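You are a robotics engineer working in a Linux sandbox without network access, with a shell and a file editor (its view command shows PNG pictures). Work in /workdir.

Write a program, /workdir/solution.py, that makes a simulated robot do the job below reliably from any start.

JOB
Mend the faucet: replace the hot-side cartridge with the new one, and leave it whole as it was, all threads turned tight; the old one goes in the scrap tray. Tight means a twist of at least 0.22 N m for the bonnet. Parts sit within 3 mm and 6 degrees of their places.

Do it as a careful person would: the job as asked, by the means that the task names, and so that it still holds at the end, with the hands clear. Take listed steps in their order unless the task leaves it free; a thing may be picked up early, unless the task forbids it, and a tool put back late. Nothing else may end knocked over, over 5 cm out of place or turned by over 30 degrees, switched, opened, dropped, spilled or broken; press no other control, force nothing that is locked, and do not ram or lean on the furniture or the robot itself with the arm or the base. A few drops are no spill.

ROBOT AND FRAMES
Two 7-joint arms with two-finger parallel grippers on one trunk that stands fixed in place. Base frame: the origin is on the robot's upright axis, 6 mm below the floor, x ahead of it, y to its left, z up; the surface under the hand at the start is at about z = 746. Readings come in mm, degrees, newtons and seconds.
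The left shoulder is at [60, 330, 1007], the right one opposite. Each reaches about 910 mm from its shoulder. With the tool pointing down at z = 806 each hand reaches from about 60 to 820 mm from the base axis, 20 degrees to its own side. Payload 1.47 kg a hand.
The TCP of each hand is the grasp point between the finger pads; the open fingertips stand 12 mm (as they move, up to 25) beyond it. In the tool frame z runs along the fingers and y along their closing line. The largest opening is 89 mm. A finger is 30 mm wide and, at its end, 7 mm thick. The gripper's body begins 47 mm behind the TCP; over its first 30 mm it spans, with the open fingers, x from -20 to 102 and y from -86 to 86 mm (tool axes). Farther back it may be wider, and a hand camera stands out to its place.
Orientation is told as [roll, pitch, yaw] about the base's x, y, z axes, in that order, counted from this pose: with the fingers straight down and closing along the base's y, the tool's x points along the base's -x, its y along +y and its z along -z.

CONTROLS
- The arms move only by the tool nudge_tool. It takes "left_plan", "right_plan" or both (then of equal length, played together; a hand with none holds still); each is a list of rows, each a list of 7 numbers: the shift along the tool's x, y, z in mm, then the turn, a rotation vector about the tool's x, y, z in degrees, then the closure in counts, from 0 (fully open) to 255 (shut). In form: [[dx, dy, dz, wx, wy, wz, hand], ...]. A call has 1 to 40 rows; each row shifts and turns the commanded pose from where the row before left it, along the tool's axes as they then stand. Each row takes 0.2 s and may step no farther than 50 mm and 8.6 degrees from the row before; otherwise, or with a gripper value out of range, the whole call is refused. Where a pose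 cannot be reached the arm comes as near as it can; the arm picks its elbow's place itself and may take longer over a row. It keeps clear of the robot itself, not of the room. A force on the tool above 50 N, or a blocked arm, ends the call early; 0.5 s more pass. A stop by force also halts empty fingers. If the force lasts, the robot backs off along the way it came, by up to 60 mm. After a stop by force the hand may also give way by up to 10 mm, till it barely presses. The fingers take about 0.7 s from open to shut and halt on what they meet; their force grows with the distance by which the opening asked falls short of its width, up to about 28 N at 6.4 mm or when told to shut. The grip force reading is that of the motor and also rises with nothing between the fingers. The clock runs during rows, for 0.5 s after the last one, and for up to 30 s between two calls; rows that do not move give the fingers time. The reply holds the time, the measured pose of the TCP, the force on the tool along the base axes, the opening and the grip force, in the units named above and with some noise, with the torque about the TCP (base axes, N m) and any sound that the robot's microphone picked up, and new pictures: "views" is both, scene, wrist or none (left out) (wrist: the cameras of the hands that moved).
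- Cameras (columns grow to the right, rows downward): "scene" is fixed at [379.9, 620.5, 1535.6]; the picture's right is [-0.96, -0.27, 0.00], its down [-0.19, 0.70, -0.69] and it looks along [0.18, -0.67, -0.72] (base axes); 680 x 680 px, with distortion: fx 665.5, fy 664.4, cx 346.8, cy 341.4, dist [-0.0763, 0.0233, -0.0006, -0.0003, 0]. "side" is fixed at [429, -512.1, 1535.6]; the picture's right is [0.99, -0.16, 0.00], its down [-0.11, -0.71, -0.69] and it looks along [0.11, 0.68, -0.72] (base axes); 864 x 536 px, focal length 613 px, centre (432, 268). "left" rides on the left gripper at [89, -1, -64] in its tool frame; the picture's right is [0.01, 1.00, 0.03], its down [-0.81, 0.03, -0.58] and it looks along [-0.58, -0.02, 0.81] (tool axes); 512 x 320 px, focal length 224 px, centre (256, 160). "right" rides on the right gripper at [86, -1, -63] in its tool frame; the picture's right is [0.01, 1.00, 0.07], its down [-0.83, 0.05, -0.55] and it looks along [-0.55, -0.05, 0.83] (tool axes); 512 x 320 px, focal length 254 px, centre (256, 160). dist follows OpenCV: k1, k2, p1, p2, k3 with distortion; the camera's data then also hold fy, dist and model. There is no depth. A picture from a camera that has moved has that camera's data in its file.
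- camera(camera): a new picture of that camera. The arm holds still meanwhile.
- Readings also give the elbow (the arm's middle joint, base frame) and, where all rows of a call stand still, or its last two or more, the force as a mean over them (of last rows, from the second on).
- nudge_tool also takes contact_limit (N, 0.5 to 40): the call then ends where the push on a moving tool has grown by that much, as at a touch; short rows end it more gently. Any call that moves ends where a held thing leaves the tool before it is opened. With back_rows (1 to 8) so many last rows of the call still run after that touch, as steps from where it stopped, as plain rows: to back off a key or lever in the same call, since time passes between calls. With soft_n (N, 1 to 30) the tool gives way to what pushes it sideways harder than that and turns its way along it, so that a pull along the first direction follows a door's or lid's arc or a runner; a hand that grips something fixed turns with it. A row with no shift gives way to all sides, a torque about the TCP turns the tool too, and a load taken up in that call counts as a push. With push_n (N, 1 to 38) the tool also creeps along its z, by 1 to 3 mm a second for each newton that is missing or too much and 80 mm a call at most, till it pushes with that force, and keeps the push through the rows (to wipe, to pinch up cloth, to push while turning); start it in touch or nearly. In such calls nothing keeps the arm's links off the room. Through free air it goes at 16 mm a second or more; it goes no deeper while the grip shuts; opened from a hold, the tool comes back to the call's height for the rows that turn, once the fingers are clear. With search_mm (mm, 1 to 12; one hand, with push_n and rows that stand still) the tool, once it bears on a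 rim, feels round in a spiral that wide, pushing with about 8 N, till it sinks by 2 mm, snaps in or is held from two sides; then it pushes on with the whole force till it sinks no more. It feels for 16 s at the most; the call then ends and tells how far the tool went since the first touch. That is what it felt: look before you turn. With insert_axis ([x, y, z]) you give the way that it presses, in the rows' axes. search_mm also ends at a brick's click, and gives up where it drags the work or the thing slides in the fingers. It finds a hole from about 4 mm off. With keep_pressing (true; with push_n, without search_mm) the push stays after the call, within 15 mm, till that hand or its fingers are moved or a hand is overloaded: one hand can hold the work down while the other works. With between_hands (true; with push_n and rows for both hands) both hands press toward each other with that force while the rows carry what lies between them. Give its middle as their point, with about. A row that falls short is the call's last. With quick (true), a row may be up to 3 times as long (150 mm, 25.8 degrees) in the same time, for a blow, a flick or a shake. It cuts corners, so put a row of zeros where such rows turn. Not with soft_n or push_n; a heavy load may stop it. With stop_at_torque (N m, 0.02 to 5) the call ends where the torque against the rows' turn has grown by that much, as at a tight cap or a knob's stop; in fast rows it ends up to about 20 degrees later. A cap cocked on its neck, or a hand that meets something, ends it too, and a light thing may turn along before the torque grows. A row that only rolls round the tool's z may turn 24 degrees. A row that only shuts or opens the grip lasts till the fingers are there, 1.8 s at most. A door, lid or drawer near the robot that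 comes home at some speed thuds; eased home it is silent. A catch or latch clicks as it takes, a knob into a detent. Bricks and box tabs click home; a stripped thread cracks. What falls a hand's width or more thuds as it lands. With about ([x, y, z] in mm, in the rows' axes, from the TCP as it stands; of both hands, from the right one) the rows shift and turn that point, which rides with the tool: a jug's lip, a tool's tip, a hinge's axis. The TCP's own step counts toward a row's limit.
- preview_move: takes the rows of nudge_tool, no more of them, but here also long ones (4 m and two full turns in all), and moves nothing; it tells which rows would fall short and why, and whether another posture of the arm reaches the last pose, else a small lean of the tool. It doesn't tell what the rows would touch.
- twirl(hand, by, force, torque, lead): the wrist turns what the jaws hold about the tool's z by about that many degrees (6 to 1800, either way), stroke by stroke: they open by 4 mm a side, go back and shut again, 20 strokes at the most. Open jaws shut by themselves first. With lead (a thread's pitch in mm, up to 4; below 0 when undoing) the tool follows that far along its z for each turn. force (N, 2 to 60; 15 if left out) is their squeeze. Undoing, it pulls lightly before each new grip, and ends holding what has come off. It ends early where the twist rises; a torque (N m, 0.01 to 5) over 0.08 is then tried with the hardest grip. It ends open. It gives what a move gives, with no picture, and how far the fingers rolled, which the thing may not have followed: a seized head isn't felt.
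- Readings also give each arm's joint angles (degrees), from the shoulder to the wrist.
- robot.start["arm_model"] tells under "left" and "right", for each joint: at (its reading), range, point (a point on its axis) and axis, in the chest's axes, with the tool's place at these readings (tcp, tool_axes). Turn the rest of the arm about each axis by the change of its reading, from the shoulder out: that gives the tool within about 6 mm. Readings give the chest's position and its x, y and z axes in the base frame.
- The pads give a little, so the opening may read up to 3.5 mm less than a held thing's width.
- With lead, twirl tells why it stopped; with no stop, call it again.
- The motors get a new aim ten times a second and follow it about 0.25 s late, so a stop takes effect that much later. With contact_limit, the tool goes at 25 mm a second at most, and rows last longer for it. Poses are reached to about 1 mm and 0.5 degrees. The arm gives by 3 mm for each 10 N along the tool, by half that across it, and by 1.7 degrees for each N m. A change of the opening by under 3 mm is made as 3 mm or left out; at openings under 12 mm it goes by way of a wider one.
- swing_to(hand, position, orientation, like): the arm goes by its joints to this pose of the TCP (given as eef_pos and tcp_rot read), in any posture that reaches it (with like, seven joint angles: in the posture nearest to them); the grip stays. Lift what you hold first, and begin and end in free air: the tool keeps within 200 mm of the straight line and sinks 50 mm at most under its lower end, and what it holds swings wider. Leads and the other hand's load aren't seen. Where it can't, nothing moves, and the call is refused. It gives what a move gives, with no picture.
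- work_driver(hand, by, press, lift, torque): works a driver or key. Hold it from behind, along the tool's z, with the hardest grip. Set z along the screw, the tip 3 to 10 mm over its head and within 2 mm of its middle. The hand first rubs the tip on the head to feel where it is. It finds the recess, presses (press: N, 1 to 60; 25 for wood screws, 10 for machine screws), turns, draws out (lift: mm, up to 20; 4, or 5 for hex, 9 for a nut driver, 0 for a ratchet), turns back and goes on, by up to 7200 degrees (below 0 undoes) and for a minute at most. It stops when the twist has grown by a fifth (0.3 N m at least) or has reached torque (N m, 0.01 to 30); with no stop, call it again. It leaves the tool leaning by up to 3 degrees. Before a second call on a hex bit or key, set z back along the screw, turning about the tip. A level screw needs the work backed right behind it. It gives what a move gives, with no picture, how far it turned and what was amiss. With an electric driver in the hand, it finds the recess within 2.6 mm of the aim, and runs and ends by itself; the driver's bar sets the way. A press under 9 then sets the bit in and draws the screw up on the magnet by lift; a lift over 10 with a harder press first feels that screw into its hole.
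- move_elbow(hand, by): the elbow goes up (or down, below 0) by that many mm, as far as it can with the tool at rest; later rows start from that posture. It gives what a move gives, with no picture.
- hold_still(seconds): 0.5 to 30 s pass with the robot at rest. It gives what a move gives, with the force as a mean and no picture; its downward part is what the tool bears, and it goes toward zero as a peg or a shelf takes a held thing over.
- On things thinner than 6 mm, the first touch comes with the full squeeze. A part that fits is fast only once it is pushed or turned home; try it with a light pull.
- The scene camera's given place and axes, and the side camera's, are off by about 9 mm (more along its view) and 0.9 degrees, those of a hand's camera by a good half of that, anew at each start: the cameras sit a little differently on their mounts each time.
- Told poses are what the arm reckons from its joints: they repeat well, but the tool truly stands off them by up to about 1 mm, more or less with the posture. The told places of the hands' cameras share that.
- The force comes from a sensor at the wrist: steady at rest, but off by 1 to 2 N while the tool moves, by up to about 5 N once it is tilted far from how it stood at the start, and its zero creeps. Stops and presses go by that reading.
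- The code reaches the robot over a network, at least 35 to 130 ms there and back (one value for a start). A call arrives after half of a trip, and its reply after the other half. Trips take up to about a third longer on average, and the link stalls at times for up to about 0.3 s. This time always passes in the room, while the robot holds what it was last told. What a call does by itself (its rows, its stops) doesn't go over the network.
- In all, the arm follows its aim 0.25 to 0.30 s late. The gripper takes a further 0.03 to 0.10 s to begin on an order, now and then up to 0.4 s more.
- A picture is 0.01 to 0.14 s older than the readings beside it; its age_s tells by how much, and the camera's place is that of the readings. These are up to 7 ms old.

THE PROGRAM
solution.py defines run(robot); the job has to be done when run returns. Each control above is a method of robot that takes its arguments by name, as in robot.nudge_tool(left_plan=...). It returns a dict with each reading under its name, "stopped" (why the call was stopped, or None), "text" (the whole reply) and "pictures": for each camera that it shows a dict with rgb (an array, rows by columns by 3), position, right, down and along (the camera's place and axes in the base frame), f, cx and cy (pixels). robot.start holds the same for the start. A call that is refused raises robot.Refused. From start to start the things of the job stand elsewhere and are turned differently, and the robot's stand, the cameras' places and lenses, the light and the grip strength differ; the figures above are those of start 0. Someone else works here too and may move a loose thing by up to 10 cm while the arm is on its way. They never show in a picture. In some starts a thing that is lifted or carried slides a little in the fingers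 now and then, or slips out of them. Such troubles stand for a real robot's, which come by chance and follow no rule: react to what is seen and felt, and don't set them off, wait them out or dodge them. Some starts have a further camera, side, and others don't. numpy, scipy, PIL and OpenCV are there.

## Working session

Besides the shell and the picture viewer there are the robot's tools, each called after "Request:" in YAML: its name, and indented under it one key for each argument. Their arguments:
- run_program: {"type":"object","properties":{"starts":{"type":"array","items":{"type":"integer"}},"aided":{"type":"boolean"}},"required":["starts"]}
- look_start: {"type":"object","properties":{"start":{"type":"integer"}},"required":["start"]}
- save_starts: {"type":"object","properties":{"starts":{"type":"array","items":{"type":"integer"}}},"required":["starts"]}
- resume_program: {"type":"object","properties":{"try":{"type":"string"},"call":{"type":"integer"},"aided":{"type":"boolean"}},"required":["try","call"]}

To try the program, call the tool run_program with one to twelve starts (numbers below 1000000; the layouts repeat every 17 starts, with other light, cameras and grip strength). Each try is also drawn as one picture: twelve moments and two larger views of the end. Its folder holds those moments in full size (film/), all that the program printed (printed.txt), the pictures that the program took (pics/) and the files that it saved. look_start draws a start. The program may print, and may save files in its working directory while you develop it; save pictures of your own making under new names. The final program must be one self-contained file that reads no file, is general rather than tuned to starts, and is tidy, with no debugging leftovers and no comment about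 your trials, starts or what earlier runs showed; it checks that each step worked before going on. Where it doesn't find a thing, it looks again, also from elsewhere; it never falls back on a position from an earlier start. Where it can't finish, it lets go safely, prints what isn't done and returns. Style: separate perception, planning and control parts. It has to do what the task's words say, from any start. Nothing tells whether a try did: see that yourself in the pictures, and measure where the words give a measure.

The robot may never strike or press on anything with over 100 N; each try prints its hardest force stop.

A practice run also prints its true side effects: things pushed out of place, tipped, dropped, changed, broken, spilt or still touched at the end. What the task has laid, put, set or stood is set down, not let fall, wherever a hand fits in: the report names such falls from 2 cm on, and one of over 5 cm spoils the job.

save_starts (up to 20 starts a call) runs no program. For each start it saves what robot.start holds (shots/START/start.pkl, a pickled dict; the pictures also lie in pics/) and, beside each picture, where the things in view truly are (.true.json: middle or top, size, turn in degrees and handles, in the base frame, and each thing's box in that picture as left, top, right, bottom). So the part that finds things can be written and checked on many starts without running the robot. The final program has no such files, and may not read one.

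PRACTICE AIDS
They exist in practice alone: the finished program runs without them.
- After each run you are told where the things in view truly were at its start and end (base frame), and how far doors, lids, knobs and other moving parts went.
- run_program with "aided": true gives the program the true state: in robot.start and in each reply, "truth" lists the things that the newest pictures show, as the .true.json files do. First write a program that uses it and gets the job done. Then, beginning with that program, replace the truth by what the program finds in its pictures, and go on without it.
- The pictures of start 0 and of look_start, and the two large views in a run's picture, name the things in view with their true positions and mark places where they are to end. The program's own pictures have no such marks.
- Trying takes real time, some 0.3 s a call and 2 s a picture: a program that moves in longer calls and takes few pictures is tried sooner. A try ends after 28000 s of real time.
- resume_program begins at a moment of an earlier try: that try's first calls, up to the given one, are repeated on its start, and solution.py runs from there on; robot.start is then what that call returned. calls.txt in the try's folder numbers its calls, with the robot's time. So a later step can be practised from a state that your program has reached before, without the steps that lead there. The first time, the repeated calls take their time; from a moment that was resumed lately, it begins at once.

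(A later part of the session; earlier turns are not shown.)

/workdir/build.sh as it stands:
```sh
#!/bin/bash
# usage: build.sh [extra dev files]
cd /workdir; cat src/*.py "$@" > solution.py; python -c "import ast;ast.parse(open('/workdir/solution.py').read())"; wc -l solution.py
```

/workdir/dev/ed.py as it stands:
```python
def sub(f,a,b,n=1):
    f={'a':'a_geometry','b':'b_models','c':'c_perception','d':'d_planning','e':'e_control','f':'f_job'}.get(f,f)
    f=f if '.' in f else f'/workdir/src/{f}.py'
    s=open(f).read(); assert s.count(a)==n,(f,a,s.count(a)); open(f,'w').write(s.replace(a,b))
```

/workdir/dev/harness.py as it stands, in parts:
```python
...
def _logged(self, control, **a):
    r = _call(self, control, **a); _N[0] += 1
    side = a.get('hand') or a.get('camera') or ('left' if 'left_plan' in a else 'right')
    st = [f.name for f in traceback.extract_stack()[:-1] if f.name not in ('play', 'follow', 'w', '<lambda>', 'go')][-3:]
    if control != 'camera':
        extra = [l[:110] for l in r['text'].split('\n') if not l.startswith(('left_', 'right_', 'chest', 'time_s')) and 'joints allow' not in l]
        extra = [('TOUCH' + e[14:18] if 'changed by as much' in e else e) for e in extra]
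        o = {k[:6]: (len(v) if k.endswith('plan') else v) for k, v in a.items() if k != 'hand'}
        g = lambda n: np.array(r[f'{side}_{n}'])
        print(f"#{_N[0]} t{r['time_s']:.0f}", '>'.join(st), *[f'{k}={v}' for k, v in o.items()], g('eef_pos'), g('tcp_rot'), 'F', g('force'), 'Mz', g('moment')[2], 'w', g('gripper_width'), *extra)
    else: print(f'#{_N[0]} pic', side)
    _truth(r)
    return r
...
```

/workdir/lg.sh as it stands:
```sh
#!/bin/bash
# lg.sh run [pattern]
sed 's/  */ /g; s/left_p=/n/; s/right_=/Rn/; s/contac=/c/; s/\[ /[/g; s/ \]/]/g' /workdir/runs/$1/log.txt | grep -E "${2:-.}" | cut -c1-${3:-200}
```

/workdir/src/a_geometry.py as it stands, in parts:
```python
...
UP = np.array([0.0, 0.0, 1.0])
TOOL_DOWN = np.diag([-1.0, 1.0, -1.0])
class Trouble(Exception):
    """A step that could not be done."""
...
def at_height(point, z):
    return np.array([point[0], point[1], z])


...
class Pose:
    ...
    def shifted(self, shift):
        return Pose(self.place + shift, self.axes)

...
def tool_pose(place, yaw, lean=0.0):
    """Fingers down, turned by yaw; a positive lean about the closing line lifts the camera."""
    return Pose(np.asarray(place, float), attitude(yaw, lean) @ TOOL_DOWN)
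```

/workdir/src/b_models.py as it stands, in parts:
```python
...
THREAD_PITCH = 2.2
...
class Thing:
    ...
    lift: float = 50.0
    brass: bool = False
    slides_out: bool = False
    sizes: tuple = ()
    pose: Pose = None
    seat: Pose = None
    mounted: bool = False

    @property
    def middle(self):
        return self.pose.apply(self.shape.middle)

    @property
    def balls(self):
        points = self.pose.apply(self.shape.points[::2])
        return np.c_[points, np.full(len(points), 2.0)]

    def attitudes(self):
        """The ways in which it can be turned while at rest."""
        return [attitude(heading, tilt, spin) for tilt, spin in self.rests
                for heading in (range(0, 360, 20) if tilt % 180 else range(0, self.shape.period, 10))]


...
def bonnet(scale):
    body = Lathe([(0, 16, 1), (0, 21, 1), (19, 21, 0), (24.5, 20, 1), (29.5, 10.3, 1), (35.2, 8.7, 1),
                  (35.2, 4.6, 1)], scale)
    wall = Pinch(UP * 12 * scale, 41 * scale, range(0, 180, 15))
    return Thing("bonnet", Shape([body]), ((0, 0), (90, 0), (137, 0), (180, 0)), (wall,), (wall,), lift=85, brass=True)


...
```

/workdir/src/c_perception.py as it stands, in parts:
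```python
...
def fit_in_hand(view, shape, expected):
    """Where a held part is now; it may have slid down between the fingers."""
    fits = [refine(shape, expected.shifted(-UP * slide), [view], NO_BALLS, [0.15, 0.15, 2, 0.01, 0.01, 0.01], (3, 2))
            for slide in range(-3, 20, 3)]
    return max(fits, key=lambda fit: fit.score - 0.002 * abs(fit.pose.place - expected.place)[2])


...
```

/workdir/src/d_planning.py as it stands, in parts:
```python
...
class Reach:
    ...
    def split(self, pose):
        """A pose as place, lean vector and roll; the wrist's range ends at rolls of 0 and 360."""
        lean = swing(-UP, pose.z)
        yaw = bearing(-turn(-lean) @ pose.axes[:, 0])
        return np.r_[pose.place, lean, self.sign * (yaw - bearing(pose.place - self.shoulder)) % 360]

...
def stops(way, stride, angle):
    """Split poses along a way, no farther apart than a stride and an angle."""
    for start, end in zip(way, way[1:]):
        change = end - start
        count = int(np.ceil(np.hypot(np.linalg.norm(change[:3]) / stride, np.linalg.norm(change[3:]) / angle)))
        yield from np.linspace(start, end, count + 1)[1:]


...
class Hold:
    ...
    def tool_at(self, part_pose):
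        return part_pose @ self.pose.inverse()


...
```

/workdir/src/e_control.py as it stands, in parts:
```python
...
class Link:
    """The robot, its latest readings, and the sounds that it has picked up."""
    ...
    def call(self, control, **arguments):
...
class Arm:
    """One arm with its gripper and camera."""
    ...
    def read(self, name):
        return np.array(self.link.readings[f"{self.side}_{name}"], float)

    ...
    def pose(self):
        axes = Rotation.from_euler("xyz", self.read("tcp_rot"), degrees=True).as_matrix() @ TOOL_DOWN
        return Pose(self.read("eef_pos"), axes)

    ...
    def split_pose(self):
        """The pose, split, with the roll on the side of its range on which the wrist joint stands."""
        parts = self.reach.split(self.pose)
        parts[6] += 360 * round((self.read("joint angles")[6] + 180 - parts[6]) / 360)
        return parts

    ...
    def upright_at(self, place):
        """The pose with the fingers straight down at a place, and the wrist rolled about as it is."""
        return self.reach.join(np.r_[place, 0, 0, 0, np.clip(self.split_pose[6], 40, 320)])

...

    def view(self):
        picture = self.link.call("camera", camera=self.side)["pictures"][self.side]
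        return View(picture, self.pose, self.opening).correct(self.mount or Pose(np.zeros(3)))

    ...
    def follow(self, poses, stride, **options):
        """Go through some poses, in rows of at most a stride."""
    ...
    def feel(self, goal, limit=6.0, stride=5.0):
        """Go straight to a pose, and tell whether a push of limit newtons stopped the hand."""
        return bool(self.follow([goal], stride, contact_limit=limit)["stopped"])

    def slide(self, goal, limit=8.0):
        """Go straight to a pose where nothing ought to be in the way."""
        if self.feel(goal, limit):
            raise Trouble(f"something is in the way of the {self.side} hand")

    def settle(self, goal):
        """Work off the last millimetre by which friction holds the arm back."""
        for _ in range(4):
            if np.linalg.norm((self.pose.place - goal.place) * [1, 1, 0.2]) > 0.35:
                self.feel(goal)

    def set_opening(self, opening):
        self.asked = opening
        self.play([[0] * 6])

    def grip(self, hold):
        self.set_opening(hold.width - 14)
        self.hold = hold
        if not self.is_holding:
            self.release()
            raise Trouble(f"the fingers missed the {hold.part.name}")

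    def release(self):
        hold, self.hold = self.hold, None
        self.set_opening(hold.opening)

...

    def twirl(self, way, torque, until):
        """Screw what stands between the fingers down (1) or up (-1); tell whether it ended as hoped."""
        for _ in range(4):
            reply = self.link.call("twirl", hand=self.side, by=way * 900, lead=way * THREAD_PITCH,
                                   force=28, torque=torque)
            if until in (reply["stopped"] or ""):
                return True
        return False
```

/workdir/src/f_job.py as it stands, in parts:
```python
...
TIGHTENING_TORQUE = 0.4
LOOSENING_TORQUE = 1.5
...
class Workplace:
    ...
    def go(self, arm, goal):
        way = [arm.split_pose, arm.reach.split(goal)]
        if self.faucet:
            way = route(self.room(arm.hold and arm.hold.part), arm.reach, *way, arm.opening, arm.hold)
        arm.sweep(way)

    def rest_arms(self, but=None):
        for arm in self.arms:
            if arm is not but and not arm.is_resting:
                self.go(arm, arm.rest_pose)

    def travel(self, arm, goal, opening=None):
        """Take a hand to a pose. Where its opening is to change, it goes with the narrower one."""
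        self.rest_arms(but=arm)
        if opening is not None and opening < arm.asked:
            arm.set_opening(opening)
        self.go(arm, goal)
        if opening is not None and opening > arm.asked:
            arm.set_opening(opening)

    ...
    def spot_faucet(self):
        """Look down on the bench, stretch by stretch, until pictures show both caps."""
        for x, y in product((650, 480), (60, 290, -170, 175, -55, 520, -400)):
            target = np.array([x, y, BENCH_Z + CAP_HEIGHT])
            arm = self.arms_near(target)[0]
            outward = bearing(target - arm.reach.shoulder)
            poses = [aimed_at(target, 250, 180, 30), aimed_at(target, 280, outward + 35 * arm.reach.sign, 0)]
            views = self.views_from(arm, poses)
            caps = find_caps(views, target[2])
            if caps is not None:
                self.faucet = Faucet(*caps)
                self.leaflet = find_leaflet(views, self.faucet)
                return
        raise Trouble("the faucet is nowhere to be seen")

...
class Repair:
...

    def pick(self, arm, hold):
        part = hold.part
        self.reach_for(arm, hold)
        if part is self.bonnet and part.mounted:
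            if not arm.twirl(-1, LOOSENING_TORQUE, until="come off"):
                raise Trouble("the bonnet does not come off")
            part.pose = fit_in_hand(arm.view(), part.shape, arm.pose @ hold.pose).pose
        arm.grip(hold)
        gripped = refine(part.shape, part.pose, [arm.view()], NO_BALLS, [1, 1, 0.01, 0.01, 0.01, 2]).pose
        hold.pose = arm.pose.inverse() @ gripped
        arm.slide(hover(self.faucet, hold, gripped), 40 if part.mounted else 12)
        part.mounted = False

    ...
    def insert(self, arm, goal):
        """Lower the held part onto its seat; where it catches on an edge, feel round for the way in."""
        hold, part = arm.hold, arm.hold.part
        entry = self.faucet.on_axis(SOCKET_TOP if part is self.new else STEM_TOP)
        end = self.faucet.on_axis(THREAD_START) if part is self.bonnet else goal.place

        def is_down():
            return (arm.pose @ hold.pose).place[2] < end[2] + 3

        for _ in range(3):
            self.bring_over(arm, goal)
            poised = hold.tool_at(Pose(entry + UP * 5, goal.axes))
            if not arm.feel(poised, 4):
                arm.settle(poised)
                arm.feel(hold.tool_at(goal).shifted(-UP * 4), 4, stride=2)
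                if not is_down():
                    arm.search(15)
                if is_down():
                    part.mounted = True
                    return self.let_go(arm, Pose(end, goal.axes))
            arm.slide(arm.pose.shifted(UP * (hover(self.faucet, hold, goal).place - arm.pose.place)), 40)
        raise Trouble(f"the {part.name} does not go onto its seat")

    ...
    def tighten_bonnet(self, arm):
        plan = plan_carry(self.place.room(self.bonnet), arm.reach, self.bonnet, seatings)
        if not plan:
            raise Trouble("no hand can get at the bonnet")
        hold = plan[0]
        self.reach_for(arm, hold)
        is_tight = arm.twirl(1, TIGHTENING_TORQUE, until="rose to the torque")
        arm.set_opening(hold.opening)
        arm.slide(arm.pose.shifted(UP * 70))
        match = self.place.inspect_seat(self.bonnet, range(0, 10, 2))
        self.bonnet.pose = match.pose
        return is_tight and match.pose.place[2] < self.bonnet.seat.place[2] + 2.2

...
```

View /workdir/runs/018_start12/film.png

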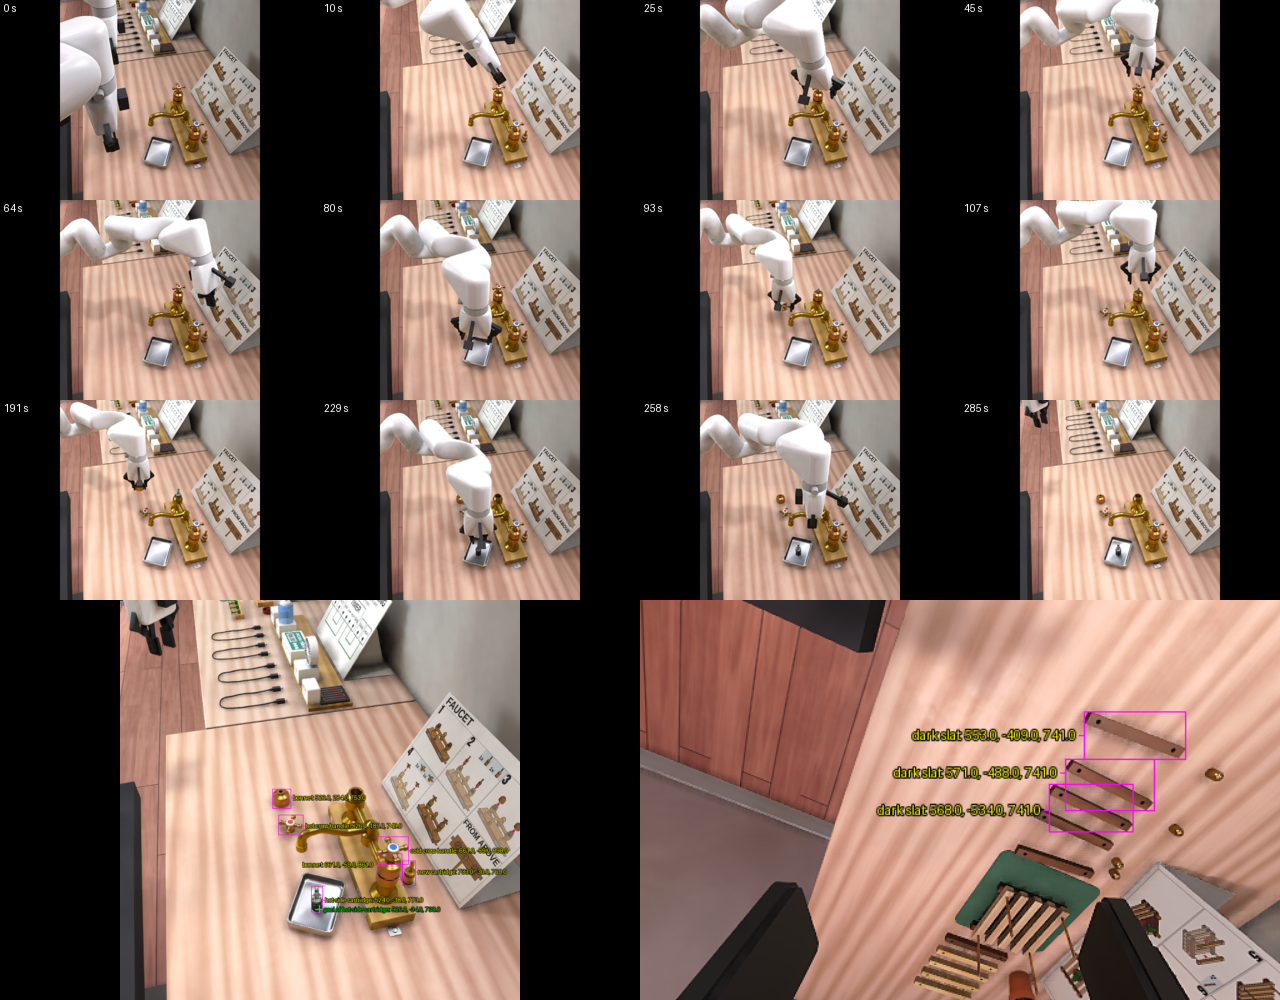

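```bash
cd /workdir && cat > dev/e7.py <<'EOF'

def run(robot):
    np.set_printoptions(suppress=True,precision=0,linewidth=200)
    link=Link(robot)
    for side in ('left','right'):
        arm=Arm(link,side); s=arm.reach.sign
        def show(tag,r): print(side[0],tag,arm.pose.place,arm.read('joint angles'),'elb',arm.read('elbow'),'t%.0f'%r['time_s'],[l[-90:] for l in r['text'].split('\n') if 'reach' in l or 'stopped' in l])
        show('start',robot.start|{'text':''})
        rest=arm.upright_at(arm.reach.shoulder+[330,110*s,80])
        try: show('swing',link.call('swing_to',hand=side,position=rest.place.tolist(),orientation=Rotation.from_matrix(rest.axes@TOOL_DOWN).as_euler('xyz',degrees=True).tolist(),like=[-80,30,90,110,-20,90,float(arm.read('joint angles')[6])]))
        except Trouble as e: print(e)
        for x,y,z,yaw,lean in [(660,150,1000,80,0),(566,-53,1000,160,0),(730,-30,1000,270,-26),(425,184,950,90,0),(330,330,950,90,0),(400,560,950,90,0),(523,566,950,200,30),(400,100,950,120,-30),(540,-200,950,140,20),(660,150,1000,80,0),(390,440,1087,60,0)][:11 if s>0 else 2]:
            g=tool_pose([x,y*s,z],yaw*s,lean)
            show('go',arm.follow(map(arm.reach.join,stops([arm.split_pose,arm.reach.split(g)],36,7.5)),45))
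EOF
./build.sh dev/e7.py
```

```text
1623 solution.py
```

Request:
run_program:
  starts: [12]
  aided: true

```text
start 12: the program ran to its end; ended at 58 s after 15 calls; force stops 0; side effects: none; picture: runs/019_start12/film.png
truly, at the start (base frame, mm): new cartridge middle [733.0, -30.0, 769.0], turned 43.0 degrees; bonnet middle [671.0, 149.0, 862.0], turned -167.0 degrees; hot cross handle middle [671.0, 149.0, 898.0], turned -93.0 degrees; bonnet middle [661.0, -59.0, 861.0], turned -93.0 degrees; cold cross handle middle [661.0, -59.0, 898.0], turned -93.0 degrees; scrap dish top [526.0, -34.0, 738.0], turned 58.0 degrees; scrap tray middle [526.0, -34.0, 746.0], turned 58.0 degrees
truly, at the end (base frame, mm): new cartridge middle [733.0, -30.0, 769.0], turned 43.0 degrees; bonnet middle [671.0, 149.0, 862.0], turned -167.0 degrees; hot cross handle middle [671.0, 149.0, 898.0], turned -93.0 degrees; bonnet middle [661.0, -59.0, 861.0], turned -93.0 degrees; cold cross handle middle [661.0, -59.0, 898.0], turned -93.0 degrees; scrap dish top [526.0, -34.0, 738.0], turned 58.0 degrees; scrap tray middle [526.0, -34.0, 746.0], turned 58.0 degrees; faucet leaflet middle [893.0, 77.0, 861.0], turned -89.0 degrees
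l start [ 418.  199. 1086.] [  94.  -39.  -52.  114.  -30.   92. -132.] elb [ 112.  484. 1256.] t0 []
l swing [ 390.  441. 1087.] [-129.   44.  134.  119.  -30.   94. -110.] elb [ -23.  490. 1244.] t5 []
l go [661. 150. 999.] [-132.  -43.  125.   65.   34.   87. -100.] elb [ 240.  192. 1200.] t9 []
l go [565. -53. 999.] [-109.  -50.  114.   62.   44.   91.   -3.] elb [ 181.  121. 1180.] t13 []
l go [684. -35. 999.] [-146.  -65.  122.   22.   70.   97.   79.] elb [ 315.  212. 1105.] t16 ['ar as the arm can: row 12 (row 12: the arm is stretched; short by 12.0 mm and 8.0 degrees)']
l go [424. 183. 950.] [-37. -24.  54. 133.  21.  64. -86.] elb [  14.  242. 1288.] t22 []
l go [330. 330. 950.] [ -33.  -46.   28.  154.   22.   70. -111.] elb [ -77.  210. 1242.] t24 []
l go [399. 560. 950.] [ -50.  -11.   15.  131.    3.   59. -127.] elb [  68.  318. 1304.] t26 []
l go [524. 566. 950.] [-56.  -5.  29. 137.  18.  18. -22.] elb [  92.  332. 1303.] t30 []
l go [400.  99. 949.] [-17.  29.  69. 101. -28. 100.  -0.] elb [ 225.  329. 1255.] t34 []
l go [ 541. -199.  950.] [  9.  58.  71.  72. -66.  68.  37.] elb [ 306.  241. 1149.] t38 []
l go [ 659.  150. 1000.] [-22.  57.  82.  64. -56.  97. -58.] elb [ 311.  375. 1161.] t42 []
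l go [ 392.  441. 1088.] [-99.  69. 133. 115. -49. 115. -87.] elb [  55.  594. 1144.] t46 []
r start [ 364. -143. 1082.] [  57.  -25.  -20.  121.   -8.   83. -140.] elb [  32. -407. 1293.] t0 []
r swing [ 390. -440. 1087.] [-130.   44.  135.  120.  -30.   94. -110.] elb [ -23. -489. 1245.] t50 []
r go [ 660. -150. 1000.] [-132.  -43.  125.   66.   34.   87. -100.] elb [ 240. -193. 1201.] t54 []
r go [ 565.   52. 1001.] [-109.  -50.  114.   62.   44.   92.   -3.] elb [ 183. -122. 1181.] t58 []
```

```bash
cd /workdir && python - <<'EOF'
s=open('dev/e7.py').read()
s=s.replace("like=[-80,30,90,110,-20,90,","like=[0,0,0,110,0,90,").replace("(730,-30,1000,270,-26)","(700,0,980,270,-26)")
s+="""            if abs(arm.read('joint angles')[2])>25: show('   up',link.call('move_elbow',hand=side,by=150))
"""
open('dev/e7.py','w').write(s)
EOF
./build.sh dev/e7.py
```

```text
1624 solution.py
```

Request:
run_program:
  starts: [12]
  aided: true

```text
start 12: the program ran to its end; ended at 59 s after 18 calls; force stops 0; side effects: none; picture: runs/020_start12/film.png
truly, at the start (base frame, mm): new cartridge middle [733.0, -30.0, 769.0], turned 43.0 degrees; bonnet middle [671.0, 149.0, 862.0], turned -167.0 degrees; hot cross handle middle [671.0, 149.0, 898.0], turned -93.0 degrees; bonnet middle [661.0, -59.0, 861.0], turned -93.0 degrees; cold cross handle middle [661.0, -59.0, 898.0], turned -93.0 degrees; scrap dish top [526.0, -34.0, 738.0], turned 58.0 degrees; scrap tray middle [526.0, -34.0, 746.0], turned 58.0 degrees
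truly, at the end (base frame, mm): new cartridge middle [733.0, -30.0, 769.0], turned 43.0 degrees; bonnet middle [671.0, 149.0, 862.0], turned -167.0 degrees; hot cross handle middle [671.0, 149.0, 898.0], turned -93.0 degrees; bonnet middle [661.0, -59.0, 861.0], turned -93.0 degrees; cold cross handle middle [661.0, -59.0, 898.0], turned -93.0 degrees; scrap dish top [526.0, -34.0, 738.0], turned 58.0 degrees; scrap tray middle [526.0, -34.0, 746.0], turned 58.0 degrees; faucet leaflet middle [893.0, 77.0, 861.0], turned -89.0 degrees
l start [ 418.  199. 1086.] [  94.  -39.  -52.  114.  -30.   92. -132.] elb [ 112.  484. 1256.] t0 []
l swing [ 390.  440. 1087.] [ -13.  -25.   -4.  122.   -2.   84. -138.] elb [ -17.  316. 1294.] t3 []
l go [659. 149. 999.] [  8.  33.  13.  67.  -7.  81. -80.] elb [ 258.  289. 1226.] t6 []
l go [567. -53. 999.] [34. 35.  4. 64. -3. 82. 19.] elb [ 231.  208. 1218.] t10 []
l go [699.   0. 981.] [ 22.  48.  -4.  50.  29.  75. 103.] elb [ 295.  240. 1166.] t14 []
l go [425. 183. 949.] [ 18. -14.   4. 134.   1.  59. -69.] elb [  41.  332. 1304.] t20 []
l go [330. 330. 950.] [  9. -41.  -8. 154.  -6.  66. -84.] elb [ -89.  362. 1263.] t22 []
l go [401. 560. 950.] [   3.  -12.  -35.  130.   -8.   60. -118.] elb [  42.  361. 1303.] t25 []
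l    up [401. 560. 950.] [   3.  -12.  -35.  130.   -8.   60. -118.] elb [  42.  361. 1302.] t26 ['left hand out of reach, approached as far as the arm can: row 1']
l go [523. 566. 950.] [ -5.  -5. -22. 138.   6.  18. -13.] elb [  81.  352. 1303.] t30 []
l go [400.  99. 950.] [ 20.  14.  22. 103. -14.  93. -14.] elb [ 162.  271. 1280.] t34 []
l go [ 540. -200.  950.] [ 10.  56.  68.  72. -63.  67.  36.] elb [ 302.  238. 1154.] t38 []
l    up [ 540. -199.  950.] [ 10.  56.  68.  72. -63.  67.  36.] elb [ 302.  239. 1155.] t39 ['left hand out of reach, approached as far as the arm can: row 1']
l go [659. 150. 999.] [-22.  55.  79.  65. -54.  96. -59.] elb [ 308.  375. 1166.] t43 []
l    up [ 659.  150. 1000.] [ 11.  32.   9.  68.  -4.  80. -81.] elb [ 254.  285. 1228.] t45 ['left hand out of reach, approached as far as the arm can: row 1']
l go [ 391.  441. 1087.] [  -9.  -25.   -7.  121.   -3.   84. -135.] elb [ -18.  324. 1294.] t49 []
r start [ 364. -143. 1082.] [  57.  -25.  -20.  121.   -8.   83. -140.] elb [  32. -407. 1293.] t0 []
r swing [ 390. -440. 1087.] [ -13.  -25.   -4.  121.   -2.   84. -138.] elb [ -16. -316. 1294.] t51 []
r go [ 659. -148. 1000.] [  9.  32.  13.  68.  -7.  80. -80.] elb [ 255. -289. 1228.] t55 []
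r go [ 566.   53. 1001.] [34. 34.  5. 64. -3. 82. 18.] elb [ 230. -209. 1219.] t59 []
```

```bash
cd /workdir && python - <<'EOF'
exec(open('/workdir/dev/ed.py').read())
sub('e','''    def view(self):''','''    @property
    def is_wound_up(self):
        """Whether the upper arm has turned so far that the shoulder may run into the end of its range."""
        return abs(self.read("joint angles")[2]) > 60

    def unwind(self):
        """Swing into the posture with the elbow straight up. The hand has to be in free air."""
        self.link.call("swing_to", hand=self.side, position=self.read("eef_pos").tolist(),
                       orientation=self.read("tcp_rot").tolist(),
                       like=[0, 0, 0, 110, 0, 90, float(self.split_pose[6] - 180)])

    def view(self):''')
sub('f','''                self.go(arm, arm.rest_pose)
''','''                self.go(arm, arm.rest_pose)
                arm.unwind()
''')
sub('f',"self.rest_arms(but=arm)","self.rest_arms(but=None if arm.is_wound_up else arm)")
sub('f','''show both caps."""
''','''show both caps."""
        self.rest_arms()
''')
sub('/workdir/dev/harness.py',"'w', g('gripper_width'), *extra)","'w', g('gripper_width'), 'j%d,%d' % tuple(g('joint angles')[[2,6]]), *extra)")
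sub('/workdir/dev/harness.py',"extra = [l[:110] for l in","extra = [l.replace('hand out of reach, approached as far as the arm can','SHORT')[:130] for l in")
EOF
./build.sh dev/harness.py
```

```text
1700 solution.py
```

Request:
run_program:
  starts: [12]
  aided: true

```text
start 12: the program ran to its end; ended at 651 s after 179 calls; force stops 0; side effects: none; picture: runs/021_start12/film.png
truly, at the start (base frame, mm): new cartridge middle [733.0, -30.0, 769.0], turned 43.0 degrees; bonnet middle [671.0, 149.0, 862.0], turned -167.0 degrees; hot cross handle middle [671.0, 149.0, 898.0], turned -93.0 degrees; bonnet middle [661.0, -59.0, 861.0], turned -93.0 degrees; cold cross handle middle [661.0, -59.0, 898.0], turned -93.0 degrees; scrap dish top [526.0, -34.0, 738.0], turned 58.0 degrees; scrap tray middle [526.0, -34.0, 746.0], turned 58.0 degrees
truly, at the end (base frame, mm): new cartridge middle [671.0, 149.0, 865.0], turned 83.0 degrees; bonnet middle [671.0, 149.0, 861.0], turned 170.0 degrees; hot cross handle middle [671.0, 149.0, 898.0], turned -92.0 degrees; bonnet middle [661.0, -59.0, 861.0], turned -93.0 degrees; cold cross handle middle [661.0, -59.0, 898.0], turned -93.0 degrees; hot-side cartridge middle [528.0, -34.0, 773.0], turned 166.0 degrees; scrap dish top [526.0, -34.0, 738.0], turned 58.0 degrees; dark slat middle [553.0, -409.0, 741.0], turned -176.0 degrees; dark slat middle [571.0, -488.0, 741.0], turned 177.0 degrees; dark slat middle [568.0, -534.0, 741.0], turned 177.0 degrees
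The faucet is mended, and the old cartridge is in the scrap tray. | END real 501 s cpu 29
```

```bash
cd /workdir && ./lg.sh 021_start12 '.' 200 | grep -v " pic " | sed -n '/STEP seat the new/,$p' | grep -vE "set_opening|views_from" | sed -E 's/[a-z_]+>[a-z_]+>([a-z_]+)/\1/; s/ Mz [-0-9.]+//' | head -120
```

```text
STEP seat the new cartridge
 * plan_carry None 1.1s
 * plan_carry None 1.3s
 * plan_carry held[35.1 -0. 71.9] lean-26 goal[425.8 185.4 734.6] tilt0 2.4s
#89 t388 sweep n22 [732.4 -13.9 861.1] [-0.3 -26. -88.] F [0.2 0.4 0.1] w 34.7 j-5,102
 * refine [733. -29.5 769.5] tilt0 yaw-0 s0.68 d[0. -0. -0.] 0.0s
 * confirm new cartridge True [733. -29.5 769.5] tilt0 yaw-0 s0.68 0.0s
#91 t391 feel n11 c5 [733.2 -30.2 814.5] [0. -25.5 -87.7] F [0.2 0.2 0.1] w 34.7 j-5,102
 T ('new c', [733, -30, 769], 44, 0)
 * refine [733.2 -30.1 769.6] tilt0 yaw-0 s0.66 d[0.2 -0.6 0.] 0.0s
#94 t396 feel n11 c12 [732.3 -15.2 862.1] [0.5 -25.7 -87.9] F [0. 0.4 -0.8] w 8.1 j-5,102
 T ('new c', [732, -15, 816], 44, 0)
#95 t406 sweep n40 [418.8 173.5 864.6] [0.4 -25.4 59.7] F [-0.2 0.2 -0.6] w 8.1 j2,-61
 T ('new c', [418, 173, 819], -169, 0)
#96 t406 sweep n1 [418.7 173.9 864.8] [0.4 -25.4 59.7] F [0.2 0.4 -0.4] w 8.1 j2,-61
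 * fit_in_hand [418.4 173.5 819.7] tilt0 yaw148 s0.68 d[-0.1 0. 0.5] 0.0s
#98 t409 feel n9 c4 [426.1 185.1 828.4] [0. -26.1 59.9] F [0.2 0.5 -0.5] w 8.1 j1,-57
 T ('new c', [426, 184, 782], -169, 0)
#99 t412 feel n19 c3.5 [426.6 185.2 815.3] [-0.1 -25.6 60.] F [0. 0.1 -0.2] w 8.1 j1,-56 TOUCH 12 
 T ('new c', [426, 184, 769], -169, 0)
#101 t416 feel n12 c8.0 [418.8 172.6 863.3] [-0.2 -25.6 60.] F [0.1 0.2 0.] w 33.9 j3,-60
 * plan_carry held[0. 0. 65.5] lean-0 goal[671. 149.7 830.4] tilt0 1.2s
#102 t422 sweep n20 [427.2 185.1 850.4] [-0.1 0.2 177.7] F [0.2 0.3 0.6] w 33.9 j0,19
 * refine [426.6 184.6 769.6] tilt0 yaw148 s0.66 d[-0. -0. -0.] 0.0s
 * confirm new cartridge True [426.6 184.6 769.6] tilt0 yaw148 s0.66 0.0s
#104 t425 feel n12 c5 [426.2 183.4 799.4] [-0.2 -0.3 177.7] F [0.1 0.4 0.3] w 33.9 j0,19
 T ('new c', [426, 183, 769], -169, 0)
 * refine [425.9 184.1 769.6] tilt0 yaw148 s0.47 d[-0.7 -0.4 0.] 0.0s
#107 t429 feel n11 c12 [425.8 183.5 849.4] [-0.2 -0.3 177.7] F [0.3 0.9 -0.8] w 8.1 j1,19
 T ('new c', [426, 184, 819], -169, 0)
#108 t434 sweep n21 [670.3 149.5 945.2] [-0.1 0. 70.] F [0.3 0.5 -0.8] w 8.1 j2,-92
 T ('new c', [670, 149, 915], 84, 0)
 * fit_in_hand [670.8 149.5 915.8] tilt0 yaw40 s0.45 d[-0. 0. 0.2] 0.0s
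#110 t435 feel n6 c4 [670.3 150.2 924.6] [-0.6 -0.5 70.1] F [-0.2 0.2 -0.8] w 8.1 j2,-92
 T ('new c', [670, 149, 895], 84, 1)
#111 t436 feel n2 c6.0 [670.3 149. 924.3] [-0.1 -0.5 70.1] F [0.1 0.5 -1.] w 8.1 j2,-92
 T ('new c', [670, 148, 895], 84, 0)
#112 t437 feel n2 c6.0 [670.2 150.1 924.] [-0.1 0. 70.1] F [0.1 0.5 -0.9] w 8.1 j2,-92
 T ('new c', [670, 149, 894], 84, 0)
#113 t438 feel n2 c6.0 [671.5 149. 924.8] [-0.1 -0.5 70.1] F [0. 0.2 -0.9] w 8.1 j2,-92
 T ('new c', [671, 148, 895], 84, 0)
#114 t439 feel n2 c6.0 [670.4 149.4 924.5] [-0.1 -0.5 70.1] F [0.1 0.5 -0.8] w 8.1 j2,-92
 T ('new c', [670, 149, 895], 84, 0)
#115 t441 feel n18 c4 [670.1 150. 915.9] [-0.5 -0.1 69.6] F [0.4 0.5 0.3] w 8.1 j3,-92 TOUCH 7 (
 T ('new c', [670, 149, 886], 83, 0)
#116 t446 search n10 push_n=15 search=3 [671.5 149.7 894.9] [-0.4 -0.2 69.7] F [0.6 0.5 0.7] w 8.1 j3,-92 the left tool went since the first touch: [1.1, -0.3, -20.2] stopped in ro
 T ('new c', [671, 149, 865], 83, 0)
#118 t450 feel n12 c8.0 [671.1 149.6 945.8] [-0.4 -0.2 69.7] F [0.3 0.4 0.] w 33.9 j3,-92
#120 t452 sweep n2 [671.2 149.6 948.5] [0.1 -0.1 69.7] F [0.2 0.7 0.2] w 0.0 j3,-92
#121 t458 <genexpr>>feel_top>feel n32 c10 [672. 149.4 924.3] [-0.1 -0.1 69.7] F [-0.8 0.3 1.8] w 0.0 j3,-92 TOUCH 23 
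#122 t459 <genexpr>>feel_top>feel n2 c40 [670.6 150. 928.] [-0.2 -0.1 69.7] F [0.2 0.2 0.3] w 0.0 j3,-92
#123 t460 <genexpr>>feel_top>feel n14 c3 [670.9 149.7 924.2] [-0.1 -0.1 69.7] F [0. 0.4 0.8] w 0.0 j3,-92 TOUCH 6 (
#124 t461 <genexpr>>feel_top>feel n2 c40 [670.8 149.8 928.4] [-0.2 -0.1 69.7] F [-0.1 0.2 0.] w 0.0 j3,-92
#125 t463 feel n6 c8.0 [671.9 149.9 948.6] [0.3 0.4 69.7] F [-0.1 0.8 0.] w 0.0 j4,-92
STEP screw the bonnet tight
 * plan_carry held[0. 0. 24.7] lean-0 goal[671. 149.7 842.2] tilt0 1.3s
#126 t467 sweep n10 [525.9 285.1 844.3] [-0.1 0. 94.9] F [0.5 0.2 0.3] w 0.0 j-1,-79
 * refine [525.5 285.9 752.9] tilt0 yaw5 s0.72 d[-0. 0. -0.] 0.0s
 * confirm bonnet True [525.5 285.9 752.9] tilt0 yaw5 s0.72 0.0s
#129 t473 feel n19 c5 [525.8 285.2 759.6] [0. 0. 95.4] F [0.4 0.2 0.] w 69.2 j0,-79
 T ('bonne', [526, 285, 753], 95, 0)
 * refine [525.8 285.7 752.9] tilt0 yaw5 s0.63 d[0.3 -0.2 -0.] 0.0s
#132 t478 feel n19 c12 [526.4 285.1 844.4] [0. 0. 95.4] F [0.2 0.4 -1.6] w 44.0 j0,-79
 T ('bonne', [526, 285, 838], 95, 0)
#133 t482 sweep n12 [670.6 148.6 951.9] [0.2 0.1 70.3] F [0. 0.3 -1.7] w 44.0 j6,-91
 T ('bonne', [670, 148, 945], 70, 0)
 * fit_in_hand [670.8 149.1 944.8] tilt0 yaw-20 s0.65 d[0. -0. -0.4] 0.0s
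#135 t484 feel n6 c4 [670.7 148.7 930.4] [0.2 0.1 70.3] F [0.1 0.3 -1.6] w 44.0 j6,-91
 T ('bonne', [671, 148, 924], 70, 0)
#136 t484 feel n2 c6.0 [671. 149.6 930.9] [-0.2 -0.5 70.3] F [0.3 0.4 -1.9] w 44.0 j6,-90
 T ('bonne', [671, 149, 924], 70, 1)
#137 t485 feel n2 c6.0 [670.9 149.4 931.3] [-0.3 0. 70.3] F [0.1 0.4 -1.7] w 44.0 j6,-91
 T ('bonne', [671, 149, 925], 70, 0)
#138 t492 feel n35 c4 [670.9 149.4 873.2] [0.2 0. 70.3] F [-0.4 0.8 0.5] w 44.0 j4,-91 TOUCH 32 
 T ('bonne', [671, 149, 866], 70, 0)
#140 t498 feel n19 c8.0 [670.7 149.8 957.8] [0.2 0. 70.3] F [-0.1 0.8 0.] w 68.9 j4,-91
 * plan_carry held[0. 0. 24.7] lean0 goal[671. 149.7 842.2] tilt0 0.5s
#141 t504 sweep n27 [670.7 149.3 958.2] [0. -0.3 -95.] F [0.2 0.4 -0.6] w 68.9 j-27,92
#142 t509 feel n19 c5 [671. 149.8 872.9] [-0.1 0.2 -95.1] F [0. 0.5 -0.1] w 68.9 j-26,91
#143 t564 twirl by=900 lead=2.2 force=28 torque=0.4 [670.6 149.3 867.] [-0.5 -0.5 84.7] F [0.1 0.8 0.3] w 64.4 j14,-72 fingers rolled: 900.0 strokes: 6
 T ('bonne', [671, 149, 861], -110, 0)
#144 t580 twirl by=900 lead=2.2 force=28 torque=0.4 [670.8 149.4 866.6] [0.1 -0.4 4.9] F [0.3 0.9 0.] w 64.4 j29,-146 fingers rolled: 61.0 strokes: 3 stopped: the twist at 
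 T ('bonne', [671, 149, 861], 170, 0)
#146 t585 feel n16 c8.0 [670.2 149.3 937.2] [0.1 -0.4 4.9] F [0.3 0.9 -0.1] w 69.7 j30,-148
 * fit_on_axis bonnet [671.1 149.7 860.7] tilt0 yaw0 s0.56 d[0. 0. 0.1] 0.1s
STEP press the handle on
 * plan_carry held[0. 0. 22.2] lean0 goal[671. 149.7 883.8] tilt0 0.1s
#153 t603 sweep n32 [525.8 185.7 801.8] [0.1 0.1 60.3] F [0.3 0.9 -0.1] w 84.8 j16,-96
 * refine [526.2 186.7 748.8] tilt0 yaw-30 s0.57 d[-0. 0. -0.] 0.0s
 * confirm handle True [526.2 186.7 748.8] tilt0 yaw-30 s0.57 0.0s
#155 t605 feel n10 c5 [526.6 187.1 756.6] [0.1 0.1 59.8] F [0.3 0.9 0.1] w 84.8 j14,-95
 T ('hot c', [526, 186, 749], -120, 0)
 * refine [526.5 186.3 748.8] tilt0 yaw-30 s0.52 d[0.2 -0.4 0.] 0.0s
#158 t609 feel n11 c12 [526.7 186.3 802.2] [-0.4 0. 59.8] F [0.2 0.7 -1.1] w 59.1 j16,-97
 T ('hot c', [526, 185, 794], -120, 0)
#159 t612 sweep n11 [671. 150.2 950.3] [-0.4 -0.1 87.6] F [0.2 0.9 -1.] w 59.1 j13,-71
 T ('hot c', [671, 149, 942], -92, 0)
 * fit_in_hand [671.3 149.5 942.2] tilt0 yaw-2 s0.57 d[-0. -0. -0.2] 0.1s
#161 t614 feel n6 c4 [670.1 150.5 927.7] [-0.4 -0.1 87.6] F [0.1 1. -1.] w 59.1 j13,-71
 T ('hot c', [670, 149, 920], -92, 0)
#162 t615 feel n2 c6.0 [671. 150.2 927.4] [-0.4 -0.1 87.5] F [0.2 1. -0.8] w 59.1 j13,-71
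 T ('hot c', [671, 149, 920], -92, 0)
#163 t618 feel n14 c4 [671.3 150.3 906.9] [-0.3 -0.1 88.] F [0.4 0.8 0.] w 59.1 j13,-70 TOUCH 12 
 T ('hot c', [671, 149, 899], -92, 0)
#165 t622 feel n11 c8.0 [670.8 149.9 951.7] [-0.3 -0.1 88.] F [0.4 1.1 -0.2] w 84.3 j13,-71
#167 t624 sweep n2 [670.9 150.1 961.1] [0.2 0.3 88.1] F [0.1 1.1 0.] w 0.0 j14,-71
#168 t632 feel n40 c38 [671.1 150.2 936.8] [0. -0.1 88.] F [-0.7 1. 0.9] w 0.0 j13,-71 heard: snap TOUCH 35 
 T ('hot c', [671, 149, 898], -92, 0)
#169 t633 feel n2 c40 [670.5 150. 939.7] [-0.1 -0.1 88.1] F [0.2 1.1 0.] w 0.0 j13,-70
#170 t635 feel n13 c3 [670.9 150.1 936.6] [0. -0.1 88.1] F [0. 1. 0.] w 0.0 j13,-70 TOUCH 5 (
#171 t636 feel n2 c40 [670.9 150.1 940.8] [-0.1 -0.1 88.1] F [0.5 1.1 -0.4] w 0.0 j13,-70
#172 t637 feel n5 c8.0 [671. 149.1 960.5] [-0.1 -0.1 88.1] F [0. 1.1 -0.1] w 0.0 j14,-71
 * fit_on_axis handle [670.9 149.8 898.1] tilt0 yaw-2 s0.49 d[-0.1 0. 0.2] 0.3s
The faucet is mended, and the old cartridge is in the scrap tray.
#178 t649 sweep n15 [319.5 469.8 1107.8] [0. -0.3 -54.5] F [0.3 0.8 0.] w 88.8 j-22,113
#179 t651 unwind positi=[319.5, 469.8, 1107.8] orient=[0.0, -0.3, -54.5] like=[0, 0, 0, 110, 0, 90, 97.18739565495667] [320.4 469.6 1107.6] [0.1 -0.1 -54.6] F [0.1 0.9 -0.2]
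END real 501 s cpu 29
```

```bash
cd /workdir && grep -A2 twirl runs/021_start12/log.txt | cut -c1-330
```

```text
#58 t191 park>pick>twirl by=-900 lead=-2.2 force=28 torque=1.5 [670.7 150.  871.2] [   0.6   -0.3 -104.4] F [0.  0.2 0.5] Mz 0.0 w 66.9 j-10,87 fingers rolled: -900.0 strokes: 6
      T ('bonne', [671, 149, 866], 14, 0)
#59 t258 park>pick>twirl by=-900 lead=-2.2 force=28 torque=1.5 [670.8 149.7 879.5] [ -0.3  -0.6 -28.1] F [0.5 0.  0.3] Mz -0.03 w 66.4 j-23,158 fingers rolled: -800.0 strokes: 5
      T ('bonne', [671, 149, 866], 16, 0)
#60 t316 park>pick>twirl by=-900 lead=-2.2 force=28 torque=1.5 [670.1 149.5 887.2] [  0.2  -0.9 -28.8] F [-0.1  0.4 -1.9] Mz -0.01 w 42.8 j-23,158 fingers rolled: -540.0 strokes: 6 stopped: it has come off its thread and is still held
      T ('bonne', [670, 149, 872], -13, 1)
#61 pic left
--
#143 t564 fit>tighten_bonnet>twirl by=900 lead=2.2 force=28 torque=0.4 [670.6 149.3 867. ] [-0.5 -0.5 84.7] F [0.1 0.8 0.3] Mz -0.01 w 64.4 j14,-72 fingers rolled: 900.0 strokes: 6
      T ('bonne', [671, 149, 861], -110, 0)
#144 t580 fit>tighten_bonnet>twirl by=900 lead=2.2 force=28 torque=0.4 [670.8 149.4 866.6] [ 0.1 -0.4  4.9] F [0.3 0.9 0. ] Mz -0.01 w 64.4 j29,-146 fingers rolled: 61.0 strokes: 3 stopped: the twist at the wrist rose to the torque asked for
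      T ('bonne', [671, 149, 861], 170, 0)
#145 t581 fit>tighten_bonnet>set_opening left_p=1 [670.8 149.4 866.6] [ 0.1 -0.4  4.9] F [ 0.2  1.  -0.1] Mz -0.01 w 69.2 j29,-146
```

```bash
cd /workdir && python - <<'EOF'
exec(open('/workdir/dev/ed.py').read())
s=open('src/e_control.py').read()
a=s.index('    def twirl(')
s=s[:a]+'''    def twirl(self, by, torque):
        """Turn what stands between the fingers along its thread; give the reason for an early end, if any."""
        lead = THREAD_PITCH if by > 0 else -THREAD_PITCH
        return self.link.call("twirl", hand=self.side, by=by, lead=lead, force=28, torque=torque)["stopped"] or ""


'''
a=s.index('    def settle('); b=s.index('    def set_opening')
s=s[:a]+s[b:]
open('src/e_control.py','w').write(s)
sub('f',"                arm.settle(poised)\n","")
sub('f',"""            poised = hold.tool_at(Pose(entry + UP * 5, goal.axes))
            if not arm.feel(poised, 4):
""","""            if not arm.feel(hold.tool_at(Pose(entry + UP * 5, goal.axes)), 4):
""")
sub('f','''    def pick(self, arm, hold):
''','''    def unscrew(self, arm, hold):
        """Turn the bonnet up its thread until it follows a light pull."""
        part = hold.part
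        for by in (1080, 360, 360, 360, 360):
            ending = arm.twirl(-by, LOOSENING_TORQUE)
            part.pose = fit_in_hand(arm.view(), part.shape, arm.pose @ hold.pose).pose
            if "come off" in ending:
                return
            around = hold.tool_at(part.pose)
            arm.slide(around)
            arm.grip(hold)
            if not arm.feel(around.shifted(UP * 8), stride=1.5):
                part.pose = arm.pose @ hold.pose
                return
            arm.release()
            arm.slide(around)
        raise Trouble("the bonnet does not come off")

    def pick(self, arm, hold):
''')
sub('f','''            if not arm.twirl(-1, LOOSENING_TORQUE, until="come off"):
                raise Trouble("the bonnet does not come off")
            part.pose = fit_in_hand(arm.view(), part.shape, arm.pose @ hold.pose).pose
''','''            self.unscrew(arm, hold)
''')
sub('f','''        is_tight = arm.twirl(1, TIGHTENING_TORQUE, until="rose to the torque")
''','''        lowest = hold.tool_at(self.bonnet.seat).place
        for by in (900, 360, 360, 360, 360):
            is_tight = "rose to the torque" in arm.twirl(by, TIGHTENING_TORQUE)
            if is_tight:
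                break
            arm.slide(Pose(at_height(lowest, max(lowest[2], arm.pose.place[2])), arm.pose.axes))
''')
EOF
./build.sh dev/harness.py
```

```text
1709 solution.py
```

Request:
run_program:
  starts: [2,9,16,14]
  aided: true

```text
start 2: the program ran to its end; ended at 644 s after 213 calls; force stops 0; side effects: none; picture: runs/022_start2/film.png
truly, at the start (base frame, mm): new cartridge middle [724.0, -32.0, 763.0], turned -143.0 degrees; bonnet middle [658.0, 94.0, 848.0], turned 126.0 degrees; hot cross handle middle [658.0, 94.0, 881.0], turned -92.0 degrees; bonnet middle [652.0, -98.0, 847.0], turned -92.0 degrees; cold cross handle middle [652.0, -98.0, 881.0], turned -92.0 degrees; scrap dish top [548.0, -210.0, 735.0], turned -73.0 degrees; scrap tray middle [548.0, -210.0, 742.0], turned -73.0 degrees
truly, at the end (base frame, mm): new cartridge middle [659.0, 94.0, 851.0], turned -142.0 degrees; bonnet middle [658.0, 94.0, 847.0], turned 35.0 degrees; hot cross handle middle [658.0, 94.0, 881.0], turned -92.0 degrees; bonnet middle [652.0, -98.0, 847.0], turned -92.0 degrees; cold cross handle middle [652.0, -98.0, 881.0], turned -92.0 degrees; hot-side cartridge middle [550.0, -208.0, 767.0], turned -114.0 degrees; scrap dish top [548.0, -210.0, 735.0], turned -73.0 degrees
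The faucet is mended, and the old cartridge is in the scrap tray. | END real 499 s cpu 31

start 9: the program ran to its end; ended at 534 s after 192 calls; force stops 0; side effects: none; picture: runs/022_start9/film.png
truly, at the start (base frame, mm): new cartridge middle [523.0, 566.0, 774.0], turned -171.0 degrees; bonnet middle [685.0, 360.0, 863.0], turned -94.0 degrees; hot cross handle middle [685.0, 360.0, 900.0], turned -94.0 degrees; bonnet middle [670.0, 155.0, 863.0], turned -94.0 degrees; cold cross handle middle [670.0, 155.0, 900.0], turned -94.0 degrees; scrap dish top [563.0, 236.0, 743.0], turned 96.0 degrees; dark slat middle [571.0, -410.0, 747.0], turned 176.0 degrees; dark slat middle [565.0, -365.0, 747.0], turned 176.0 degrees; slatted base middle [579.0, -567.0, 798.0], turned -94.0 degrees; dark slat middle [568.0, -319.0, 747.0], turned 176.0 degrees; dark slat middle [571.0, -273.0, 747.0], turned 176.0 degrees; acorn cap middle [684.0, -393.0, 749.0], turned 118.0 degrees; acorn cap middle [694.0, -332.0, 749.0], turned 134.0 degrees
truly, at the end (base frame, mm): new cartridge middle [523.0, 566.0, 774.0], turned -171.0 degrees; bonnet middle [459.0, 357.0, 758.0], turned 125.0 degrees; hot cross handle middle [559.0, 416.0, 754.0], turned -61.0 degrees; bonnet middle [670.0, 155.0, 863.0], turned -94.0 degrees; cold cross handle middle [670.0, 155.0, 900.0], turned -94.0 degrees; hot-side cartridge middle [458.0, 456.0, 774.0], turned -89.0 degrees; scrap dish top [563.0, 236.0, 743.0], turned 96.0 degrees; slatted base middle [579.0, -567.0, 798.0], turned -94.0 degrees; dark slat middle [571.0, -410.0, 747.0], turned 176.0 degrees; dark slat middle [565.0, -365.0, 747.0], turned 176.0 degrees
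TROUBLE there is no clear way for the hand | TROUBLE there is no clear way for the hand | TROUBLE the old cartridge slipped out of the fingers | TROUBLE there is no clear way for the hand | TROUBLE there is no clear way for the hand | TROUBLE there is no clear way for the hand | Stopped, because there is no clear way for the hand. Not done: put the old cartridge in the tray; seat the new cartridge; screw the bonnet tight; press the handle on. | END real 410 s cpu 38

start 16: the program ran to its end; ended at 949 s after 376 calls; force stops 0; side effects: none; picture: runs/022_start16/film.png
truly, at the start (base frame, mm): new cartridge middle [490.0, 42.0, 768.0], turned 68.0 degrees; bonnet middle [660.0, 184.0, 865.0], turned 148.0 degrees; hot cross handle middle [660.0, 184.0, 902.0], turned -93.0 degrees; bonnet middle [649.0, -33.0, 863.0], turned -93.0 degrees; cold cross handle middle [649.0, -33.0, 902.0], turned -93.0 degrees; scrap dish top [530.0, -153.0, 736.0], turned -91.0 degrees; scrap tray middle [530.0, -153.0, 744.0], turned -91.0 degrees
truly, at the end (base frame, mm): new cartridge middle [660.0, 184.0, 868.0], turned 169.0 degrees; bonnet middle [660.0, 184.0, 863.0], turned 149.0 degrees; hot cross handle middle [660.0, 184.0, 902.0], turned -92.0 degrees; bonnet middle [649.0, -33.0, 863.0], turned -93.0 degrees; cold cross handle middle [649.0, -33.0, 902.0], turned -93.0 degrees; hot-side cartridge middle [530.0, -153.0, 773.0], turned -47.0 degrees; scrap dish top [530.0, -153.0, 736.0], turned -91.0 degrees; dark slat middle [556.0, -503.0, 739.0], turned 177.0 degrees; dark slat middle [558.0, -457.0, 739.0], turned 177.0 degrees; dark slat middle [553.0, -549.0, 739.0], turned 177.0 degrees
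TROUBLE the bonnet slipped out of the fingers | TROUBLE the new cartridge does not stay where it was seen | TROUBLE the new cartridge slipped out of the fingers | TROUBLE the new cartridge slipped out of the fingers | TROUBLE the new cartridge slipped out of the fingers | The faucet is mended, and the old cartridge is in the scrap tray. | END real 730 s cpu 86

start 14: the program ran to its end; ended at 2470 s after 644 calls; force stops 0; side effects: none; picture: runs/022_start14/film.png
truly, at the start (base frame, mm): new cartridge middle [719.0, 166.0, 771.0], turned 98.0 degrees; bonnet middle [678.0, 72.0, 861.0], turned -93.0 degrees; hot cross handle middle [678.0, 72.0, 897.0], turned -93.0 degrees; bonnet middle [667.0, -132.0, 861.0], turned -93.0 degrees; cold cross handle middle [667.0, -132.0, 897.0], turned -93.0 degrees; scrap dish top [580.0, -253.0, 741.0], turned -95.0 degrees; scrap tray middle [580.0, -253.0, 748.0], turned -95.0 degrees
truly, at the end (base frame, mm): new cartridge middle [677.0, 72.0, 865.0], turned -1.0 degrees; bonnet middle [678.0, 72.0, 861.0], turned 35.0 degrees; hot cross handle middle [560.0, 194.0, 751.0], turned -117.0 degrees; bonnet middle [667.0, -132.0, 861.0], turned -93.0 degrees; cold cross handle middle [667.0, -132.0, 897.0], turned -93.0 degrees; scrap dish top [580.0, -253.0, 741.0], turned -95.0 degrees
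TROUBLE the handle is nowhere to be seen | TROUBLE the handle is nowhere to be seen | TROUBLE the handle is nowhere to be seen | TROUBLE the handle is nowhere to be seen | TROUBLE the handle is nowhere to be seen | TROUBLE the right arm fell short of its aim | Stopped, because the right arm fell short of its aim. Not done: press the handle on. | TROUBLE the right arm fell short of its aim | TROUBLE the right arm fell short of its aim | TROUBLE the right arm fell short of its aim | TROUBLE the right arm fell short of its aim | TROUBLE the right arm fell short of its aim | TROUBLE the right arm fell short of its aim | The hands are not back at rest, because the right arm fell short of its aim. | END real 2358 s cpu 941
```

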